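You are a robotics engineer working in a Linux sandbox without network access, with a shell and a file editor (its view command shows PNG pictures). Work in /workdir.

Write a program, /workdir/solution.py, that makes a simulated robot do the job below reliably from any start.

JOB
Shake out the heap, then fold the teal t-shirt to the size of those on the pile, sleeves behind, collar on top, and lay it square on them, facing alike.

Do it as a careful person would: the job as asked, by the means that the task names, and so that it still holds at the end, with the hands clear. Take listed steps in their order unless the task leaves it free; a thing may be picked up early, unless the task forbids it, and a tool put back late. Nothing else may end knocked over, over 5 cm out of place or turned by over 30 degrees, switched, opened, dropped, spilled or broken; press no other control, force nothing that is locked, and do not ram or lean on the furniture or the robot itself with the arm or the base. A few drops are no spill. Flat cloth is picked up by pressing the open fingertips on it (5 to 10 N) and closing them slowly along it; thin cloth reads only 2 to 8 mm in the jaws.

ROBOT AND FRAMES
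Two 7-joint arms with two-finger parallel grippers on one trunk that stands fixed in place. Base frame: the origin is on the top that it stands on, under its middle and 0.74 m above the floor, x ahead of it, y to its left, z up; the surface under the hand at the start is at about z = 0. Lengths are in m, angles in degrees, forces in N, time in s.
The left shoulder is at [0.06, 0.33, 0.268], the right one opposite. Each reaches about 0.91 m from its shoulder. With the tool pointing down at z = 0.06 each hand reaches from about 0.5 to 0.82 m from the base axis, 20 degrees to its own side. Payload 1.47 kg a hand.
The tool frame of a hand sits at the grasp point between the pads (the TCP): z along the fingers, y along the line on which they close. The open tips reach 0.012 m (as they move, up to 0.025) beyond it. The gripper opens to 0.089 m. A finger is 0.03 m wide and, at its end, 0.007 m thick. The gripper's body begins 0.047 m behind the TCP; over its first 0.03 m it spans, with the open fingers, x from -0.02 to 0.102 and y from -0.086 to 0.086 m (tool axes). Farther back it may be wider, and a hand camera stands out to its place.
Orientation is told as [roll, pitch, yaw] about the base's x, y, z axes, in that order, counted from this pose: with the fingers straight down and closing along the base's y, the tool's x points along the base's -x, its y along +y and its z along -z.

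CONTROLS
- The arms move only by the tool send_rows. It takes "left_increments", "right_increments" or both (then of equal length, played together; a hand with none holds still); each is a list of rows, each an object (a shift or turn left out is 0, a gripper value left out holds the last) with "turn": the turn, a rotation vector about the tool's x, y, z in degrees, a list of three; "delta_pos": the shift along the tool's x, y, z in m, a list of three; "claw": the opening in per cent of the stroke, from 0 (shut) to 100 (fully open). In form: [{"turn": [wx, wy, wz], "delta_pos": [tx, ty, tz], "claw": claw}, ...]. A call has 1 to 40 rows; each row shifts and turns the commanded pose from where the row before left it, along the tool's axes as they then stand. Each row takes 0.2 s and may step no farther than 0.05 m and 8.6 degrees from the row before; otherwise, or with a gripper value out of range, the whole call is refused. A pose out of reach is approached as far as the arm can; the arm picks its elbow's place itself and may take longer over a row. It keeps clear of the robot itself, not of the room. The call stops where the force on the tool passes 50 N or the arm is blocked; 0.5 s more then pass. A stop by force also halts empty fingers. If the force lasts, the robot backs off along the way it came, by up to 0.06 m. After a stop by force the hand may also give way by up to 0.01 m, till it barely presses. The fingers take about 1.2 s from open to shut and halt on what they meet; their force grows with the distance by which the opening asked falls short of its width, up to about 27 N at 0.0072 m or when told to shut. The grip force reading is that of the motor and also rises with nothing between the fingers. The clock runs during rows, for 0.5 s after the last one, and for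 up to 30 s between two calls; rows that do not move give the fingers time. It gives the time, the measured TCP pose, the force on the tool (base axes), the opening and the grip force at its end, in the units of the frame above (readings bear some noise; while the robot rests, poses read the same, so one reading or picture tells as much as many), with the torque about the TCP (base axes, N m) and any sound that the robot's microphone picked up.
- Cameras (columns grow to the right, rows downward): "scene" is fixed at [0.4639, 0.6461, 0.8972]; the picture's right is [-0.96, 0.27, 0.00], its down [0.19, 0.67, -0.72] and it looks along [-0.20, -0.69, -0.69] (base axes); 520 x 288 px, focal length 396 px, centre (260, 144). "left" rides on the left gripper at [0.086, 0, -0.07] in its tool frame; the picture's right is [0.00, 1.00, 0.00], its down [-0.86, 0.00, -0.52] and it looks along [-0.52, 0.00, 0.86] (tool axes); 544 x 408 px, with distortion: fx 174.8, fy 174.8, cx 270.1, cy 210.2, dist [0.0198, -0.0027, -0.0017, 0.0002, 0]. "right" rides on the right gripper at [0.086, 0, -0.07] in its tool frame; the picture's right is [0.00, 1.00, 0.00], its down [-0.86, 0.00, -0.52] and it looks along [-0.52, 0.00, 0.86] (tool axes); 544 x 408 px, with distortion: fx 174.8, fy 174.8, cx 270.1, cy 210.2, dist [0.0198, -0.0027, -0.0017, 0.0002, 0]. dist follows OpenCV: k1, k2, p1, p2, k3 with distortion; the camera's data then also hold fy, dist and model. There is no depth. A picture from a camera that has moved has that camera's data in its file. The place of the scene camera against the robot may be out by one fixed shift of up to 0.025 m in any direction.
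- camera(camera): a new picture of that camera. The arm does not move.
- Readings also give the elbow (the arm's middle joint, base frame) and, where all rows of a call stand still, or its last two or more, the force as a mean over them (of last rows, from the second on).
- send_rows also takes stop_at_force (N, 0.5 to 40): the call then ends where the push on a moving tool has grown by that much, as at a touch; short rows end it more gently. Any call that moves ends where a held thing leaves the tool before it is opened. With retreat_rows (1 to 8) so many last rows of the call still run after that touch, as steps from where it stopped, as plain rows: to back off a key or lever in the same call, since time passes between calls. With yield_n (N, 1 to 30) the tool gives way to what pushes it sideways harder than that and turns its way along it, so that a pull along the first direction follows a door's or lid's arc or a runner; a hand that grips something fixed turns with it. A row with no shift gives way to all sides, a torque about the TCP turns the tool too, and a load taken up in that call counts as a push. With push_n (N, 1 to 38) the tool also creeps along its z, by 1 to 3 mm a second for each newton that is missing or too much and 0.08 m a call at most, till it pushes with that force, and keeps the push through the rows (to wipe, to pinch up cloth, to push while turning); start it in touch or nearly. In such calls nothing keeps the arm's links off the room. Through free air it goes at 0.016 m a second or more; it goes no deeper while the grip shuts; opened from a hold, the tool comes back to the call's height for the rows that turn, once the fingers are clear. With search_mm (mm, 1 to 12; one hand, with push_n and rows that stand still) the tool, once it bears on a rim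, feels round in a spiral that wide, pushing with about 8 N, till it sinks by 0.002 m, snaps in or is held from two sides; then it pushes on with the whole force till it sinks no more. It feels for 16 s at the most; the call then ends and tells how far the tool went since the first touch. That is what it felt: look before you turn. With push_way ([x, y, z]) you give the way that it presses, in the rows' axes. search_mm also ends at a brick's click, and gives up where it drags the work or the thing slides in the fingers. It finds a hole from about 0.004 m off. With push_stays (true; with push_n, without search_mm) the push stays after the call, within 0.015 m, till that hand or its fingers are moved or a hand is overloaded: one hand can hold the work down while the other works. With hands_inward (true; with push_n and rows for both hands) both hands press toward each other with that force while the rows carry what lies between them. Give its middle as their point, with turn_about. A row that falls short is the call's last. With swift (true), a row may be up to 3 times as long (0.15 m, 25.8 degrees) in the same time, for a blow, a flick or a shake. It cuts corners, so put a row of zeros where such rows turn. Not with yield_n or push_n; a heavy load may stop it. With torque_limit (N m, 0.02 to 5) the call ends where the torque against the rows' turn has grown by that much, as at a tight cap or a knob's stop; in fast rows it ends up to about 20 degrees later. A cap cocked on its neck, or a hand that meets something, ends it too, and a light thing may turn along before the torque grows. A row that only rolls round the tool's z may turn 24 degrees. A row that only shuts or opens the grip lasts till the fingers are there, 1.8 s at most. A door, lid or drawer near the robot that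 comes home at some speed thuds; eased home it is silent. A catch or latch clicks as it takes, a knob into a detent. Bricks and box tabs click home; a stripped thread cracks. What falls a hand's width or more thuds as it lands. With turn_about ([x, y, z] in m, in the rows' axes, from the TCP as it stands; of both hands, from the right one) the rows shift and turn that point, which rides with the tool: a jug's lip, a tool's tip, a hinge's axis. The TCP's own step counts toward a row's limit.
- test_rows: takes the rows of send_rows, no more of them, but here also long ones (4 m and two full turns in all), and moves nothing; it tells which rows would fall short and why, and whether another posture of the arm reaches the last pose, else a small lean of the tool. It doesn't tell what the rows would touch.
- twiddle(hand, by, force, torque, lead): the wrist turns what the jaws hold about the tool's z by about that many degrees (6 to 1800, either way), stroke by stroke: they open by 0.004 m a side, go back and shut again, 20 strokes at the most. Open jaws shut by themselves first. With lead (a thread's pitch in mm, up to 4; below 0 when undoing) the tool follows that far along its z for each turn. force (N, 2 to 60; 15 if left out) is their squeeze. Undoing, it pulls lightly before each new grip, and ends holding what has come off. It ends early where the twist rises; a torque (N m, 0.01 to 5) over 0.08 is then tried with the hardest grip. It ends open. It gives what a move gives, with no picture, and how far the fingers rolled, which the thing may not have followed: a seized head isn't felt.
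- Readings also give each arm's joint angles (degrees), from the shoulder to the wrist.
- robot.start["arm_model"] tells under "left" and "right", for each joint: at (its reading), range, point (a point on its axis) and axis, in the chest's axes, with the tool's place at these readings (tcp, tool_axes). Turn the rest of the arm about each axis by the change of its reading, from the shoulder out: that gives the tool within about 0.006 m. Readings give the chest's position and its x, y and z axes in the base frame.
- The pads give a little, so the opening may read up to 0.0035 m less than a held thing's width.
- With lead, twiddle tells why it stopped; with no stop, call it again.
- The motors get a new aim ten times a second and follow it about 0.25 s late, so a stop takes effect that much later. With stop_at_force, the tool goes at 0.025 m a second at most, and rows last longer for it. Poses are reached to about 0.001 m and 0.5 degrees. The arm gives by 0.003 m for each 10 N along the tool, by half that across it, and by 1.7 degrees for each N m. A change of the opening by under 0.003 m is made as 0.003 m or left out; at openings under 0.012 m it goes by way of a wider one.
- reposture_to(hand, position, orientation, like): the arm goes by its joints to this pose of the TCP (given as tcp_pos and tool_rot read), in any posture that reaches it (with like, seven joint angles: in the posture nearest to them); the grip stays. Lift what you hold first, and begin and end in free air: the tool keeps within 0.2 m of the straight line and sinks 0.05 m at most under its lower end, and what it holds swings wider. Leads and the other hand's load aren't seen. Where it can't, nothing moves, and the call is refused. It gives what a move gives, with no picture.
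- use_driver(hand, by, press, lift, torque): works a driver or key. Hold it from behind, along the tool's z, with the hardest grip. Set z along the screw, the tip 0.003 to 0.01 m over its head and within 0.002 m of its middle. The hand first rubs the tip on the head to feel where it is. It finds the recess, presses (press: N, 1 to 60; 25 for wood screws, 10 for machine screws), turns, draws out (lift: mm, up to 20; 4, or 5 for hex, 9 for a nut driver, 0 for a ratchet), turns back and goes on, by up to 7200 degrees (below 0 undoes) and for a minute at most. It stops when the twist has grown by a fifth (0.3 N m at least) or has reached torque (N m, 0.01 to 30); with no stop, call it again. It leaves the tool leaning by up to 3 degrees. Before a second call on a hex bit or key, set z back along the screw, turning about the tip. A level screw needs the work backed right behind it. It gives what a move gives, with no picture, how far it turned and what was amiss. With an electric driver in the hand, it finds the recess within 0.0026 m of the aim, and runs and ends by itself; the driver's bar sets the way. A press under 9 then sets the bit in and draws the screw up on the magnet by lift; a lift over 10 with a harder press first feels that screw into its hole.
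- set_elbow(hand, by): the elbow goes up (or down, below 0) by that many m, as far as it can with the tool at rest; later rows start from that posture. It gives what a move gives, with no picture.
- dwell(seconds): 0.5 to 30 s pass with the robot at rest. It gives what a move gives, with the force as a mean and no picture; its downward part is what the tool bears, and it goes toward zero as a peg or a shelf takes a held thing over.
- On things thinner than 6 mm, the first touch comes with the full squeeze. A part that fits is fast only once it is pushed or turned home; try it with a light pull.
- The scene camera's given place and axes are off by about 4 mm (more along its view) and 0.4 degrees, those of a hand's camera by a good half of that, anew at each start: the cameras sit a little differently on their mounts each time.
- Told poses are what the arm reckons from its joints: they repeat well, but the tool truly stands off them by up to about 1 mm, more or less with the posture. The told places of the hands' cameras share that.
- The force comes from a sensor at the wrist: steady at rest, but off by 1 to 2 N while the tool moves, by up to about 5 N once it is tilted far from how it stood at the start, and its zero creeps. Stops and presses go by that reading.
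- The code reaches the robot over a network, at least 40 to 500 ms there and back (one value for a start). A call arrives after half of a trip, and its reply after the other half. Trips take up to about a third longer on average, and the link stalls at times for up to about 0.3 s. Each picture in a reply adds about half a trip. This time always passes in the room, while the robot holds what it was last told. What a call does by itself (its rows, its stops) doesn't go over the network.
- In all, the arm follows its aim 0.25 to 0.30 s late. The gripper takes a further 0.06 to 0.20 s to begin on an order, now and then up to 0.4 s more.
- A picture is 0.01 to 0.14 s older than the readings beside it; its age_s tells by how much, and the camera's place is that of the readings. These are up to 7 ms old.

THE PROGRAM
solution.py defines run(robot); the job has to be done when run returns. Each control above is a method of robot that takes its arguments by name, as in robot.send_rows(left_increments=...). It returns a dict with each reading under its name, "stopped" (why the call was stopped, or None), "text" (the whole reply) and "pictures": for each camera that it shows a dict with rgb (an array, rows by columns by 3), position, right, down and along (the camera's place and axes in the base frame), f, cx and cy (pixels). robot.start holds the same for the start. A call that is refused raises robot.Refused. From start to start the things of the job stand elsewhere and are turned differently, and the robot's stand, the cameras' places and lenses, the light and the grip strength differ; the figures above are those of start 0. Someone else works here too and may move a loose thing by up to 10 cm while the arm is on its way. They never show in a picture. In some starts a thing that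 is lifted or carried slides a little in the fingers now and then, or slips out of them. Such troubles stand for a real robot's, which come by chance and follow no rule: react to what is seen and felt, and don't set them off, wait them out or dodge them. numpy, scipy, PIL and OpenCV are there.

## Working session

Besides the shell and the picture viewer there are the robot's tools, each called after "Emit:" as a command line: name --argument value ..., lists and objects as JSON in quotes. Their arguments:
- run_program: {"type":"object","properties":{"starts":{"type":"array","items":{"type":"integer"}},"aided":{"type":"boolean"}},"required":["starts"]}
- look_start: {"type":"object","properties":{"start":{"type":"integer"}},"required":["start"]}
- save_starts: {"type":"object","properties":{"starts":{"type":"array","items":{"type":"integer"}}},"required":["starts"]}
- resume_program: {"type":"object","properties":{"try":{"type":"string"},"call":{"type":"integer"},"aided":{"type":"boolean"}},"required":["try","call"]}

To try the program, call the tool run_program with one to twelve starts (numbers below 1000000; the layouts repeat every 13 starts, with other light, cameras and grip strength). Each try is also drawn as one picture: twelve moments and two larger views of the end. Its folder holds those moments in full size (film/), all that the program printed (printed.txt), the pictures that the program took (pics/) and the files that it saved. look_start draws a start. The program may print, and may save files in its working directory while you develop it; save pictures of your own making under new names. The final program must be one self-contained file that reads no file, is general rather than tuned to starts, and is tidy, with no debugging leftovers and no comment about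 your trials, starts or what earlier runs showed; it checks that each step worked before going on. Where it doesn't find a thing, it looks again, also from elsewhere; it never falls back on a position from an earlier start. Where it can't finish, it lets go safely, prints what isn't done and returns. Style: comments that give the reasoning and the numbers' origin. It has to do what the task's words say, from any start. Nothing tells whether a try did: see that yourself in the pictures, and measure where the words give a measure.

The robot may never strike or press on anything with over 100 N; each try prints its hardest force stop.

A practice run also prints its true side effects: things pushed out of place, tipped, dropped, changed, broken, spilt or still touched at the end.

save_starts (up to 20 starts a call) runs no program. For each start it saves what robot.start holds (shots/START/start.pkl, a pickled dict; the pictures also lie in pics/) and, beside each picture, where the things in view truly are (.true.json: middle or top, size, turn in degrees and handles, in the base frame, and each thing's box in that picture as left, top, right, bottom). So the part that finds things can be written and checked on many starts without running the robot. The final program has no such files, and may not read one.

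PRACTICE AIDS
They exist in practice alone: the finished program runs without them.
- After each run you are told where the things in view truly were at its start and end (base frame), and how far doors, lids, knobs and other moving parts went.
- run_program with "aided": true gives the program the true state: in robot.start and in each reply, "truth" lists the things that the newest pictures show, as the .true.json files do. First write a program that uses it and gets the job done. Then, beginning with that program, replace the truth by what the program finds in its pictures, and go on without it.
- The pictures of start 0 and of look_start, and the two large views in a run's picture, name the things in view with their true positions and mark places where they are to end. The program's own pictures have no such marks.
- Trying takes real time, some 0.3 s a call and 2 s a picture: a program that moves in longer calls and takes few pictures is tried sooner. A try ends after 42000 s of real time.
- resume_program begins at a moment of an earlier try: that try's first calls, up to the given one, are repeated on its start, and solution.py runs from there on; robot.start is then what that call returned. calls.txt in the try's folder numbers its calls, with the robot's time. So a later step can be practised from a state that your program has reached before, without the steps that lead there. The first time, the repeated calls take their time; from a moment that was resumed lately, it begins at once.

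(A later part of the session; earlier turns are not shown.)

```bash
cd /workdir/sim; cat hands.py ops.py; cat ../dev/dbg.py
```

```text
from cloth import *
import time,multiprocessing as mp
def dirv(a): return np.array([np.cos(np.radians(a)),np.sin(np.radians(a))])
def axes(p):
    """pose = x,y,z of the tips, heading of the closing line, lean vector (where the fingers point)"""
    return (Rot.from_rotvec([p[5],-p[4],0],degrees=True)*Rot.from_euler('z',p[3],degrees=True)).as_matrix()
def layers(xy):
    """cloth under a point, top first: (z, triangle, weights)"""
    P=X[:,:3][TRI]; b,c,p=P[:,1,:2]-P[:,0,:2],P[:,2,:2]-P[:,0,:2],np.asarray(xy)[:2]-P[:,0,:2]; cr=lambda a,b:a[:,0]*b[:,1]-a[:,1]*b[:,0]
    d=cr(b,c)+1e-14; u,v=cr(p,c)/d,cr(b,p)/d; W=np.c_[1-u-v,u,v]
    return sorted([(P[t,:,2]@W[t],t,W[t]) for t in np.flatnonzero(W.min(1)>0)],key=lambda h:-h[0])
class S: hands={}; fixed=[]; clock=0; force={}
def reset(x=None,face=1,at=(.4,-.25),turn=0):
    """turn: heading of collar->hem"""
    if x is None:
        d=dirv(turn); x=np.c_[np.add(at,np.outer(UV[:,1]-.21,d)+np.outer(UV[:,0]*face,[-d[1],d[0]])),.001+(1+face*PANEL)*PAR['th']/2]
    X[:,:3]=x[:,:3]; D[:]=0; S.hands={}; S.fixed=[]; FRESH[0]=1; TICK[0]+=3
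def state(): return X[:,:3].copy()
def where(u,v,panel=1):
    k=np.argsort(np.linalg.norm(UV-[u,v],axis=1)+(PANEL==-panel))[:5]; A=np.c_[UV[k]-[u,v],np.ones(5)]
    return np.linalg.lstsq(A,X[k,:3],rcond=None)[0][2]
def box(c,R,half,r,mu,vel=(0,0,0)): return np.array([[*c,0],[*R[:,0],0],[*R[:,1],0],[*R[:,2],0],[*np.maximum(np.subtract(half,r),0),0],[*vel,0],[r,(r+.002)**2,mu,0]])
def pile(at,turn,top=.05):
    R=axes([0,0,0,turn,0,0]); S.fixed=[box([*at,0],R,[.1145,.0945,top+.001],.014,PAR['mup'])]
    return np.array([np.r_[at,top]+R@[a*.1145,b*.0945,0] for a,b in((-1,-1),(-1,1),(1,1),(1,-1))])
def tick(dt=.02):
    n=0; steps=round(dt/.001); B=list(S.fixed)
    for h in S.hands.values():
        h['mid']=h['mid']+(h['aim']-h['mid'])*min(1,dt/.07); h['pose']=h['pose']+(h['mid']-h['pose'])*min(1,dt/.07)
        R=axes(h['pose']); P=h['pose'][:3]+h['loc']@R.T; k=slice(n,n+len(P)); n+=len(P); h['k']=k
        AI[k]=TRI[h['tri']]; AD[k,0,:3]=h['w']; AD[k,0,3]=.5; AD[k,1,:3]=h['at']; AD[k,2,:3]=(P-h['at'])/(NS*steps); AD[k,3]=0; h['at']=P
        if h.get('solid'):
            C=[h['pose'][:3]+R@[s*(h['gap']/2+.0055),0,.035] for s in(-1,1)]; C0=h.get('C',C); h['C']=C
            B+=[box(c0,R,[.006,.015,.036],.006,h['solid'],(c-c0)/(NS*steps)) for c,c0 in zip(C,C0)]
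    NA[0]=n; NB[0]=len(B); STEPS[0]=steps
    if B: BOX[:len(B)]=B
    advance(); S.clock+=dt
    for h in S.hands.values(): h['F']=-AD[h['k'],3,:3].sum(0)/(NS*steps)*PAR['rho']*AREA/NV/DT**2
def wait(t):
    for _ in range(round(t/.02)): tick()
def pinch(**hs):
    """name=(xy, heading of closing line, opening=.034, most layers=9, floor=0, slide=0)"""
    th=PAR['th']; new=[]
    for name,a in hs.items():
        xy,yaw,op,most,floor,slide=(*a,*(0,0,.034,9,0,0)[len(a):]); p=np.r_[xy[:2],floor+.001,yaw,0,0]; R=axes(p); rows=[]; half=op/2+.002
        for s in np.r_[np.arange(half,.007,-.011),-np.arange(half,.007,-.011)]:
            for y in(-.012,0,.012):
                Ls=layers(p[:3]+R@[s,y,0]); n=min(most,len(Ls))
                rows+=[(s,y,z-p[2],n-1-k,len(Ls)-n,t,*w) for k,(z,t,w) in enumerate(Ls[:n])]
        r=np.array(rows).reshape(-1,9); base=(r[:,4].max() if len(r) else 0)*th
        h=S.hands[name]=dict(pose=p,mid=p,aim=p,loc=r[:,:3].copy(),tri=r[:,5].astype(int),w=r[:,6:],at=p[:3]+r[:,:3]@R.T,r=r,half=half,base=base,gap=(r[:,3].max()+1)*2*th if len(r) else 0); new.append((h,p,slide*half*np.r_[R[:,0],0,0,0]))
    for f in np.linspace(0,1,7)[1:]:
        for h,_,_ in new: h['loc']=h['r'][:,:3]*(1-f)+tent(h,0)*f
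        tick()
    for f in np.linspace(0,1,21)[1:]:
        for h,p,sl in new: h['loc']=tent(h,f); h['pose']=h['mid']=h['aim']=p+sl*(1-np.cos(f*np.pi/2))
        tick()
    wait(.06)
def tent(h,f):
    s,y,_,k=h['r'].T[:4]; c,n=np.cos(f*np.pi/2),np.sin(f*np.pi/2); th=PAR['th']
    return np.c_[s*c+np.sign(s)*(k+1.3)*th*n,y,(h['half']-abs(s))*n+k*th*c+h['base']]
def move(speed=.2,stop=None,**ways):
    """name=[poses]; short poses keep the rest; headings are given as turns since the pinch"""
    for k in range(len(next(iter(ways.values())))):
        A={n:S.hands[n]['aim'] for n in ways}; B={}
        for n,w in ways.items():
            h=S.hands[n]; h.setdefault('yaw0',h['aim'][3]); B[n]=np.r_[w[k],A[n][len(w[k]):]]
            if len(w[k])>3: B[n][3]+=h['yaw0']
        t=max(max(np.linalg.norm((B[n]-A[n])[:3])/speed,np.linalg.norm((B[n]-A[n])[3:])/60) for n in ways)
        for f in np.linspace(0,1,max(1,round(t/.02))+1)[1:]:
            for n in ways: S.hands[n]['aim']=A[n]+f*(B[n]-A[n])
            tick()
            if stop and max(np.linalg.norm(S.hands[n]['F'][:2]) for n in ways)>stop:
                for n in ways: S.hands[n]['aim']=S.hands[n]['mid']
                return
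def release(*names,rest=.5):
    wait(.24)
    for n in names or list(S.hands): del S.hands[n]
    wait(rest)
def pos(n): return S.hands[n]['aim'][:3].copy()
def _call(a): return _f(*a) if isinstance(a,tuple) else _f(a)
def pmap(f,args):
    global _f; _f=f; t=time.time()
    with mp.get_context('fork').Pool(2) as p: r=p.map(_call,list(args),1)
    print('took %.0f s'%(time.time()-t)); return r
from hands import *
def ens(seed):
    r=np.random.RandomState(seed); lu=lambda a,b:np.exp(r.uniform(np.log(a),np.log(b)))
    params(c=r.uniform(.013,.018),comp=lu(.01,.05) if GRID else lu(.008,.025),shear=lu(.015,.1),mu=r.uniform(.3,.7),mut=r.uniform(.35,.7),mup=r.uniform(.4,.8),k=280); return r
def ptxt(): return 'c%.0f k%.3f s%.2f u%.2f t%.2f'%(PAR['c']*1e4,PAR['comp'],PAR['shear'],PAR['mu'],PAR['mut'])
def bend(P,p,n,r):
    """valley fold: what lies beyond p along n goes over an axis at height r"""
    n=np.r_[n,0]/np.linalg.norm(n); s=(P-np.r_[p,0])@n+np.pi*r*.4; a=np.clip(s/(.8*r),0,np.pi); rest=np.maximum(s-.8*np.pi*r,0); q=r-P[:,2]; k=s>0
    Q=P+np.outer(q*np.sin(a)-rest-s,n); Q[:,2]=r-q*np.cos(a); return np.where(k[:,None],Q,P)
def ideal(W=.18,taper=.005,fold=None,up=True,at=(.4,-.25),off=0):
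    """collar at x=at[0]-.21, hem toward +x"""
    reset(face=-1,at=(0,0)); P=state().astype(float)
    P=bend(P,(-.16,W/2+.003+off),(taper,.36),.005); P=bend(P,(-.16,-W/2-.003+off),(taper,-.36),.0075)
    if fold: P=bend(P,(fold-.21,0),(1,0),.0155)
    if up: P=P*[1,-1,-1]; P[:,2]+=.001-P[:,2].min()
    reset(P+np.r_[at,0]); wait(.6)
def clamp(name,xy,yaw,depth=.04):
    """flat fingers pointing along yaw with their tips at xy; pose: heading=yaw, lean 0"""
    p=np.r_[xy[:2],.001,yaw,0,0]; R=axes(p); r=[]
    for s in np.arange(0,depth,.011):
        for y in(-.012,0,.012): Ls=layers(p[:3]+R@[-s,y,0]); r+=[(-s,y,z-p[2],(len(Ls)/2-k)*PAR['th']+.012,t,*w) for k,(z,t,w) in enumerate(Ls)]
    r=np.array(r); h=S.hands[name]=dict(pose=p,mid=p,aim=p,loc=r[:,:3].copy(),tri=r[:,4].astype(int),w=r[:,5:],at=p[:3]+r[:,:3]@R.T)
    for f in np.linspace(0,1,10): h['loc'][:,2]=r[:,2]*(1-f)+f*r[:,3]; tick()
def carry(toward,hang,lift_pitch=0,end_pitch=0,peel=1,o=None,tag=''):
    """the held packet reaches hang toward heading toward; lifts, lays on a pile centred afterwards"""
    p=pos('R'); d=dirv(toward); q=p[:2]+d*hang*peel
    move(.14,R=[(*(.4*p[:2]+.6*q),hang*.6,0,*(-d*lift_pitch/2)),(*q,hang+.09,0,*(-d*lift_pitch))]); wait(.6); S.fixed=[box([*q,0],np.eye(3),[1,1,.051],.014,PAR['mup'])]
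    if o is not None: o.append(picture(size=(.32,.32),px=.0024,el=0,az=toward+90,text=tag))
    move(.1,R=[(*q,hang+.06),(*(q-d*hang/2),hang/2+.07,0,*(-d*(lift_pitch+end_pitch)/2)),(*(q-d*hang),.07,0,*(-d*end_pitch))]); release()
    at=(X[:,:2].min(0)+X[:,:2].max(0))/2; d=judge(at,0)
    if o is not None: o.append(picture(at,(.32,.32),px=.0024,az=90,rect=pile(at,0),text=jtxt(d)))
    return d
def hoist(depth,z,widest=.37,mid=.42,shake=1,slack=.015):
    l,r=pos('L'),pos('R'); w=np.linalg.norm(l-r); tl,tr=np.array([mid-w/2,-depth,z]),np.array([mid+w/2,-depth,z]); turn=-np.degrees(np.arctan2(*(r-l)[1::-1]))
    move(.3,L=[(*(.6*l+.4*tl)[:2],.2,.4*turn),(*tl,turn)],R=[(*(.6*r+.4*tr)[:2],.2,.4*turn),(*tr,turn)])
    move(.04,2.5,L=[(mid-widest/2,)],R=[(mid+widest/2,)]); w=pos('R')[0]-pos('L')[0]-slack; move(.05,L=[(mid-w/2,)],R=[(mid+w/2,)])
    if shake: both(.3,*[(depth-.06,z-.01),(depth,z)]*2)
def both(sp,*P,R=None):
    f=lambda n,P:[(pos(n)[0],-p[0],p[1])+((S.hands[n]['aim'][3]-S.hands[n].get('yaw0',S.hands[n]['aim'][3]),0,p[2]) if len(p)>2 else ()) for p in P]
    move(sp,L=f('L',P),R=f('R',R or P))
def near_side(): return 1 if where(.1,.2)[1]<where(-.1,.2)[1] else -1
def head(u,v): d=where(u+.02*0,v)-where(u-np.sign(u)*.05,v); return np.degrees(np.arctan2(d[1],d[0]))
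def flip():
    s=near_side(); pinch(L=(where(s*.125,.06),head(s*.125,.06)),R=(where(s*.132,.40),head(s*.132,.4)))
    hoist(.42,.395); both(.03,(.42,.372)); wait(.5); both(.18,(.35,.31),(.16,.11),(.06,.012)); release()
def doubleback(W=.173,extra=.012,taper=.013):
    s=near_side(); x=W/2+.006; pinch(L=(where(s*x,.048),head(s*x,.06)),R=(where(s*(x-taper),.40),head(s*x,.4)))
    hang=.235+x; h=W+extra; st=.11+hang-h; hoist(st,hang+.035,.38); both(.03,(st,hang+.012)); wait(.5)
    way=lambda g:[(st-.065,hang-.05),(.11+(h-g)/2,g),(.11+(h+g)/2-.06,.045),(.11+(h+g)/2+.005,.015,35)]
    both(.12,*way(h),R=way(h-2*taper)); release()
def strip():
    P=state(); a,b=P[:,0].min(),P[:,0].max(); E=np.array([np.percentile(P[np.abs(P[:,0]-x)<.01,1],(0,100)) for x in a+(b-a)*np.linspace(.12,.92,30)])
    return a,b,np.median(E[:15,1]-E[:15,0]),E.mean(),where(0,.02)[1]-E[:15].mean()
def judge(at,turn):
    """turn: heading collar->fold"""
    z,t,m,R=zbuf(at,(.5,.5),.002,az=turn); k=t>=0; y,x=(np.argwhere(k).T-125)*.002
    (cx,cy),(a,b),ang=cv2.minAreaRect(np.c_[x,y].astype(np.float32)); ang%=180
    if 45<ang<135: a,b=b,a
    ang=(ang+45)%90-45; u,v=np.abs(m[...,0]),m[...,1]; fr=k&(t<NT//2); r=np.hypot(u,v); col=fr&(r<.06)
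    d=dict(w=b,l=a,fill=k.sum()*4e-6/(a*b),edge=np.abs(np.abs([x.min(),x.max(),y.min(),y.max()])-[.1145,.1145,.0945,.0945]).max(),ang=ang,top=z.max(),
      col=col.sum()*4e-6/.0047,off=(np.argwhere(col)[:,0].mean()-125)*.002-cy if col.any() else 1,slv=(k&(u>.145+.1*v)).sum()*.04,
      face=min((fr&(u<.07)&(v>.03)&(v<.2)).sum()*4e-6/(.14*.17),1),cx=cx,cy=cy)
    d['ok']=abs(b-.189)<.025 and abs(a-.229)<.025 and d['edge']<.025 and d['col']>.75 and abs(d['off'])<.02 and d['slv']<15 and d['face']>.88 and d['fill']>.83
    return d
def jtxt(d): return '%s %.0fx%.0f f%.2f e%.0f h%.0f\nc%.2f o%.0f s%.0f F%.2f'%('OK' if d['ok'] else '--',d['w']*1e3,d['l']*1e3,d['fill'],d['edge']*1e3,d['top']*1e3,d['col'],d['off']*1e3,d['slv'],d['face'])
def summary(name,ds): print(name,'ok %d/%d'%(sum(d['ok'] for d in ds),len(ds)),' '.join('%s %.0f±%.0f'%(k,np.mean([d[k] for d in ds])*s,np.std([d[k] for d in ds])*s) for k,s in dict(w=1e3,l=1e3,fill=100,edge=1e3,top=1e3,col=100,off=1e3,slv=1,face=100,cx=1e3,cy=1e3).items()))
def ridge(op=.04,most=9,fold=.227,pitch=0,o=None,err=0):
    a,b,w,y,_=strip(); pinch(R=((a+fold,y+err),0,op,most)); hang=fold-op/2; p=pos('R')
    move(.14,R=[(*p[:2],hang+.085)]); wait(.6); at=p[:2]+[hang-(hang-.028)/2,0]; rect=pile(at,0)
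    if o is not None: o.append(picture(size=(.32,.32),el=0,az=-90))
    move(.1,R=[(*p[:2],hang+.06),(p[0]+hang/2,p[1],hang/2+.07,0,pitch/2,0),(p[0]+hang,p[1],.08,0,pitch,0)]); release()
    d=judge(at,0)
    if o is not None: o.append(picture(at,(.32,.32),az=90,rect=rect,text=jtxt(d)))
    return d
def crease(s,x,xh,r,op=.034):
    n=lambda:r.normal(0,.003,3); pinch(L=(where(s*x,.048)+n(),90,op),R=(where(s*xh,.40)+n(),90,op))
def first(s,W,taper,r,start,end,o=None):
    """full lift, laid without turning over, from depth start to end"""
    x=W/2+.006; crease(s,x,x-taper,r); hang=.235+x; g=np.sign(end-start); hoist(start,hang+.035,.38,shake=0); both(.05,(start,hang+.012)); wait(.5)
    both(.16,(start+g*.07,hang-.05),(end-g*.15,.15),(end-g*.065,.06),(end,.015,g*35)); release()
def second(s,W,taper,r,h=.16,back=.15,drag=0,pitch=35):
    x=W/2+.006; crease(s,x,x-taper,r); l,q=pos('L'),pos('R'); g=np.sign(l[1]-where(0,.05)[1])
    way=lambda p,e:[(p[0]+e,p[1]-g*b,z,0,0,-g*a) for b,z,a in((.35*back,.65*h,0),(back,h,0),(.065-drag,.06,0),(-.012-drag,.015,pitch))]
    move(.14,L=way(l,-.002),R=way(q,.002)); release()
def stxt(): return 'w%.3f c%.3f h%.3f'%(strip()[2],strip()[4],X[:,2].max())


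# ======== development logging (not part of the final program)
import time as _time, pickle as _pickle
from PIL import Image as _Image
_T0=_time.time()
_LOG=[None]; _R=[None]
def print(*a):
    if _LOG[0] is None: _LOG[0]=open('log.txt','w')
    _LOG[0].write(' '.join(str(x) for x in a)+'\n'); _LOG[0].flush()
class Logged:
    def __init__(s,robot):
        s.r=robot; s.start=robot.start; s.Refused=robot.Refused; s.n=0; s.truth=robot.start.get('truth'); s.clock=0; _R[0]=s; s.job=None
    def __getattr__(s,name):
        f=getattr(s.r,name)
        def call(**kw):
            if _time.time()-_T0>V.get('limit',1e9)+(900 if s.job and getattr(s.job,'to_hem',None) is not None else 0): raise SystemExit('time limit')
            try: r=f(**kw)
            except s.Refused as e: print('REFUSED',name,str(e)[:150]); raise
            s.n+=1
            if r.get('truth'): s.truth=r['truth']
            if name=='camera': return r
            s.clock=r.get('clock')
            line=f"[{s.n}] t={r.get('clock')} real={_time.time()-_T0:.0f}"+(' repost' if name=='reposture_to' else '')
            for h in HANDS:
                if h+'_increments' in kw or kw.get('hand')==h:
                    line+=f" | {h[0].upper()} {_tab(r[h+'_tcp_pos'])} F{r[h+'_wrist_force']} g{r[h+'_finger_gap']*1000:.1f}"
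            if r.get('stopped'): line+=' STOP '+r['stopped'][:110]
            for k in r:
                if 'joints allow' not in k and 'hardest' not in k and 'stops so' not in k and not k.startswith(('left_','right_','chest','stopped')) and k not in('text','pictures','clock','truth','arm_model'): line+=' ## %s: %s'%(k[:50],str(r[k])[:70])
            print(line)
            with open('state.txt','a') as fh: fh.write(repr({'n':s.n,'kw':kw,**{k:v for k,v in r.items() if k not in('text','pictures')}})+'\n')
            return r
        return call
    def shirt(s):
        for t in s.truth or []:
            if t['name']=='teal t-shirt': return t
def _tab(p):
    j=_R[0].job
    return '(%.3f %.3f %.3f)'%((j.room.depth(p),j.room.run(p),p[2]) if j else tuple(p))
_NV=[0]
def _fmt(v):
    if isinstance(v,(float,np.floating)): return '%.3f'%v
    if isinstance(v,Pile): return 'mid %s w%.3f l%.3f top%.3f yaw%.1f'%(v.middle.round(3),v.width,v.length,v.top,heading(-v.frame.down)-90)
    if isinstance(v,Frame): return _tab([*v.origin,0])+' %.1f'%wrap(heading(v.down)-_R[0].job.room.angle)
    if isinstance(v,Match): return _fmt(v.frame)+' side%d s%.2f '%(v.side,v.score)+' '.join('%.2f'%x for x in v.parts.values())
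    if isinstance(v,Cloth): return 'A%.3f print%d'%(v.area,v.print is not None)
    if isinstance(v,dict) and ('collar',1) in v: return ' '.join('%s %.2f %.2f'%(k[:4],v[k,-1],v[k,1]) for k in('collar','shoulder','sleeve','side','hem'))
    return str(v)
def note(tag,view=None,photos=False,**more):
    robot=_R[0]; t=robot.shirt()
    line='    '+tag+' '+' '.join(f'{k}={_fmt(v)}' for k,v in more.items())
    if tag=='plan': line+=' cpu %.0f'%_time.process_time()
    if t and (not more or view): line+=' | h '+' '.join(_tab(c) for c in t['own_corners'])+' n '+_tab(t['neck'])+f" open {t['lies_open']} top {t['top_z']}"
    if view is not None or (photos and V.get('photos')):
        _NV[0]+=1; name=f"v{_NV[0]:02d}_{tag.replace(' ','_')}"; line+=' -> '+name
    print(line)
    if view is not None:
        im=view.rgb.copy(); pt=lambda m:tuple(int(round(x)) for x in view.cell(np.asarray(m)[:2])[::-1])
        if t:
            for k,c in enumerate(t['own_corners']+[t['neck']]): cv2.putText(im,'hhssn'[k],np.add(pt(c),(-3,3)),0,0.35,(255,255,0),1)
        _Image.fromarray(im).save(name+'.png')
        _pickle.dump({'shots':view.shots,'corner':view.room.corner,'angle':view.room.angle,'truth':t,'all':robot.truth},open(name+'.pkl','wb'))
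    elif photos and V.get('photos'):
        ims=[robot.camera(camera=c)['pictures'][c]['rgb'] for c in ('left','right','scene')]
        _Image.fromarray(np.hstack([np.pad(i,[(0,408-min(408,i.shape[0])),(0,0),(0,0)])[:408] for i in ims])).save(name+'.jpg',quality=92)
```

```bash
cd /workdir/sim; cat c5.py; echo ------; cat c4.py; echo -----; grep -n "def \|^class " cloth.py; cat ../dev/seq.py ../dev/sm.py
```

```text
from ops import *
def run(seed):
    r=ens(seed); o=[]; reset(face=-1,at=(.42,-.26)); wait(.1); flip(); c=[cuts()]
    crease(near_side(),.093,.081,r); c+=[cuts()]; hoist(.3,.4,.38,shake=0); wait(1); c+=[cuts()]
    p=where(-near_side()*0,0); s=1 if where(.1,.1)[2]<where(-.1,.1)[2] else -1; p=where(s*.125,.07)
    print(seed,c)
    return [picture(p,size=(.2,.2),px=.001,el=0,az=a) for a in(180,-90,0)]+[picture(p,size=(.2,.2),px=.001,el=-70)]
sheet(sum(pmap(run,[0,1,5,9]),[]),8)
------
from ops import *
import pickle
def run(seed):
    r=ens(seed); o=[]; reset(face=-1,at=(.42,-.26)); wait(.1); flip()
    first(near_side(),.175,.012,r,.04,.37); o.append(picture(size=(.48,.4),px=.0025,text=ptxt()))
    second(-near_side(),.175,.012,r); o+=[picture(size=(.48,.3),px=.0025,text=stxt()),picture(size=(.48,.3),px=.0025,el=-90)]; x=state()
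    a,b,w,y,_=strip(); pinch(R=((a+.22,y),0,.085)); carry(180,.18,0,-30,peel=0,o=o); del o[-2]
    return o,x
R=pmap(run,range(12)); sheet(sum([r[0] for r in R],[]),8); pickle.dump([r[1] for r in R],open('strips.pkl','wb'))
-----
10:def mesh():
27:def _edges():
36:def put(a,dt=np.float32): a=np.asarray(a); r=arr(a.shape,dt); r[:]=a; return r
53:def tris():
58:def broad():
78:def narrow():
102:def forces():
117:def sub():
150:def advance():
160:def params(**kw):
168:def raster():
176:def zbuf(centre,size,px=.002,az=0,el=90):
183:def picture(centre=None,size=(.54,.44),px=.002,az=0,el=90,text='',rect=None):
193:def sheet(ims,cols=6,name='/workdir/dev/m.png'):
199:def _cuts():
211:def cuts():
"""seq.py NNN starts... : views after each spread, one row per start"""
import sys,subprocess,numpy as np
from PIL import Image
from vs import views
rows=[]
for s in sys.argv[2:]:
    f=views('/workdir/runs/%s_start%s'%(sys.argv[1],s),'spread lay')[:6]
    subprocess.run(['python3','big.py','-c','6','-p','.002','-s','(.44,.54)']+f); rows.append(np.asarray(Image.open('m.png')))
Image.fromarray(np.vstack(rows)).save('m.png')
"""sm.py NNN : one-line story of each run"""
import sys,glob,re
for f in sorted(glob.glob('/workdir/runs/%s*/log.txt'%sys.argv[1]),key=lambda f:int(f.split('start')[1].split('/')[0])):
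    o=[]; L=open(f).read().split('\n'); real=0;t=0
    for l in L:
        s=l.strip()
        if s.startswith('['):
            real=re.search(r'real=(\d+)',s).group(1); t=re.search(r't=(\d+)',s).group(1)
            if 'STOP' in s and 'force on' not in s: o.append('STOP(%s)'%s.split('STOP')[1][:45])
            if '##' in s and 'hardest' not in s.split('##')[1] and 'stops so' not in s.split('##')[1]: o.append('##'+s.split('##')[1][:30])
        elif s.startswith('length'): o.append('L'+s.split('=')[1][1:4])
        elif s.startswith('match'): m=re.search(r'A0(\.\d+) print(\d).* s0(\.\d+)',s); o.append('M%s/%s%s'%(m[1],m[3],'p'*int(m[2])))
        elif s.startswith('stretched'): o.append('S'+s.split('=')[1][1:4])
        elif s.startswith(('folded','on pile')): o.append(s.split('|')[0].replace('folded ','').split('->')[0].strip().upper())
        elif s.startswith('flap top=True'): o.append('flap')
        elif 'lay=DoubleBack' in s: o.append('TRICK')
        elif s.startswith('measure'): o.append('[%s]'%'x'.join(re.findall(r'=0(\.\d+)',s)))
        elif s.startswith(('MISSED','FAILED','END','CRASH','REFUSED','no pile')): o.append(s.replace('why=the ','')[:60])
    print(f.split('/')[-2][9:],'t',t,'real',real,':',' '.join(o))
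```

```bash
cd /workdir/dev; python3 sm.py 013; cat vs.py big.py ph.py | head -80; python3 seq.py 013 14 15 16 17 19 >/dev/null
```

```text
13 t 230 real 7064 : M.029/.33 L.31 L.34 L.40 S.39 M.044/.39 L.36 S.38 M.046/.40 L.43 S.45 END time limit
14 t 357 real 8003 : M.027/.28 L.36 S.37 M.101/.44 L.47 S.45 M.086/.70p flap S.35 M.106/.69 S.35 M.110/.63p S.36 TRICK [.200x.433x.010] S.36 M.083/.49 flap S.35 END time limit
15 t 370 real 7929 : M.027/.35 L.40 S.45 M.077/.67p S.35 M.117/.73 S.35 M.115/.69p S.36 TRICK [.194x.424x.004] S.36 M.088/.55 S.35 M.117/.55p S.36 TRICK [.206x.428x.013] S.36 M.078/.38 L.36 S.40 M.068/.49p END time limit
16 t 300 real 7018 : M.026/.30 L.21 L.45 S.45 M.097/.72p S.35 M.113/.73 S.35 M.105/.51p S.34 M.114/.61 S.35 M.110/.57p L.38 S.39 END time limit
17 t 270 real 7203 : M.026/.30 L.37 S.38 M.095/.44 L.43 S.44 M.062/.37p L.43 S.45 M.082/.63 S.27 END time limit
18 t 270 real 7021 : M.026/.26 L.42 S.42 M.061/.41 L.43 S.45 M.083/.66p flap STOP( stopped in row 8 (left hand): the held thing) S.35 FAILED left hand holds no cloth M.044/.43 L.38 S.43 M.070/.40p L.42 END time limit
19 t 380 real 7909 : no pile pile was not seen whole M.028/.31 L.35 L.44 S.45 M.074/.52p S.35 M.112/.70 S.35 M.112/.61p S.35 M.112/.57 S.34 M.109/.49p S.35 TRICK [.204x.423x.011] S.36 M.080/.42 L.43 S.44 END time limit
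20 t 320 real 8007 : M.029/.31 L.38 STOP( stopped in row 9 (left hand): the arm was bl) FAILED why=stopped in row 9 (left hand): the arm was blocked M.048/.38 L.40 S.42 M.081/.70p flap S.35 M.105/.57 S.35 M.118/.67p S.36 TRICK [.180x.426x.011] ON PILE M.029/.32 END time limit
21 t 303 real 7074 : M.024/.23 L.26 L.38 S.40 M.089/.72p S.33 M.091/.61 S.32 M.107/.66p S.35 M.110/.52 S.32 M.094/.43p L.40 S.40 END time limit
23 t 268 real 7086 : M.024/.26 FAILED shirt stays tangled M.038/.32 L.22 L.23 L.34 L.42 S.44 M.095/.64p S.34 M.112/.59 S.35 END time limit
24 t 383 real 7993 : M.024/.25 L.41 S.42 M.103/.48 L.43 S.45 M.098/.79 S.33 M.115/.67p S.36 TRICK [.154x.422x.015] ON PILE FAILED print of the top shirt on the pile was not seen M.022/.24p END time limit
25 t 331 real 7006 : M.029/.36 L.44 S.45 M.080/.67p S.35 M.121/.69 S.35 M.108/.53p L.38 S.42 M.068/.56 S.34 M.104/.71p S.35 M.110/.69 S.35 END time limit
"""vs.py NNN tag [starts]: prints the last view file after each line with tag (before the next plan/match/measure)"""
import sys,glob,re
def views(run,tag,before=False):
    L=open(run+'/log.txt').read().split('\n'); out=[]; prev=None
    for i,l in enumerate(L):
        if l.strip().startswith('view'): prev=l.split('-> ')[1]
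        if re.search(tag,l):
            v=None
            for m in L[i+1:]:
                m=m.strip()
                if m.startswith('view'): v=m.split('-> ')[1]
                elif v and m.startswith(('match','measure','length','plan')): break
            if v: out+=[run+'/'+x+'.png' for x in ([prev,v] if before else [v])]
    return out
if __name__=='__main__':
    runs=sorted(glob.glob('/workdir/runs/%s*'%sys.argv[1]),key=lambda f:int(f.split('start')[1]))
    print(' '.join(f for r in runs for f in views(r,sys.argv[2],len(sys.argv)>3)))
import fake,pickle,sys,numpy as np,cv2
from PIL import Image
G=fake.load()
def view(f,height=0.004):
    D=pickle.load(open(f,'rb')); room=G['Room'](D['corner'],D['angle']); return G['TopView'](room,D['shots'],height),D
if __name__=='__main__':
    a=sys.argv[1:]; cols=2; px=.0008; size=(.44,.58); z=.003
    while a[0].startswith('-'):
        if a[0]=='-c': cols=int(a[1])
        if a[0]=='-p': px=float(a[1])
        if a[0]=='-s': size=eval(a[1])
        if a[0]=='-z': z=float(a[1])
        a=a[2:]
    ims=[]
    for f in a:
        f=f.replace('/workdir/runs/','').replace('../runs/','').replace('.png','').replace('.pkl','')
        v,D=view('../runs/'+f+'.pkl',z); room=v.room
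        parts=v.cloth_parts(); want=[m for m,w in parts if (w>0.2)==(z>0.03)] or [m for m,w in parts]
        xy=v.xy[want[0]] if want else v.xy[100:101,200]; cd,cr=[(q.min()+q.max())/2 for q in (room.depth(xy),room.run(xy))]
        d,r=np.meshgrid(cd+px*(np.arange(int(size[0]/px))-size[0]/px/2),cr+px*(np.arange(int(size[1]/px))-size[1]/px/2),indexing='ij'); P=np.dstack([room.place(d[...,None],r[...,None]),np.full(d.shape,z)])
        im=np.zeros(d.shape+(3,),np.uint8); best=np.zeros(d.shape)
        for p,h in D['shots']:
            rgb,seen=G['sample'](p,p['rgb'],P,h); ray=p['position']-P; s=seen*ray[...,2]/np.linalg.norm(ray,axis=2); im[s>best]=rgb[s>best]; best=np.maximum(best,s)
        t=G['tealness'](im)>.4; gain=170/max(60,np.median(im[...,1][t])) if t.any() else 1.5
        im=np.clip(im*gain,0,255).astype(np.uint8)
        for x in np.arange(0,size[1],.05): cv2.line(im,(int(x/px),0),(int(x/px),6),(255,0,0))
        cv2.putText(im,f.replace('_start','/').replace('_view',''),(3,im.shape[0]-4),0,.4,(200,0,0),1)
        ims.append(im)
    while len(ims)%cols: ims.append(ims[0]*0)
    Image.fromarray(np.vstack([np.hstack(ims[i:i+cols]) for i in range(0,len(ims),cols)])).save('m.png')
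"""ph.py [-c cols] [-w width] cam(l,r,s) globs..."""
import sys,glob
from PIL import Image,ImageDraw
import numpy as np
a=sys.argv[1:]; cols=4; w=400
while a[0].startswith('-'):
    if a[0]=='-c': cols=int(a[1])
    if a[0]=='-w': w=int(a[1])
    a=a[2:]
ims=[]
for g in a[1:]:
    cams=a[0]
    if ':' in g: g,cams=g.split(':')
    for f in sorted(glob.glob('/workdir/runs/'+g+'*.jpg'))[-1:]:
        I=Image.open(f)
        for c in cams:
            k='lrs'.index(c); i=I.crop((544*k,0,min(I.width,544*(k+1)) if k<2 else I.width,408 if k<2 else 300))
            i=Image.fromarray((255*(np.asarray(i)/255.)**.75).astype(np.uint8)).resize((w,int(i.height*w/i.width)),Image.LANCZOS)
            ImageDraw.Draw(i).text((3,3),f[14:-4].replace('_start','/'),fill=(255,255,0)); ims.append(i)
h=max(i.height for i in ims); W=Image.new('RGB',(w*min(cols,len(ims)),h*((len(ims)+cols-1)//cols)))
for k,i in enumerate(ims): W.paste(i,((k%cols)*w,(k//cols)*h))
W.save('/workdir/dev/m.png')
```

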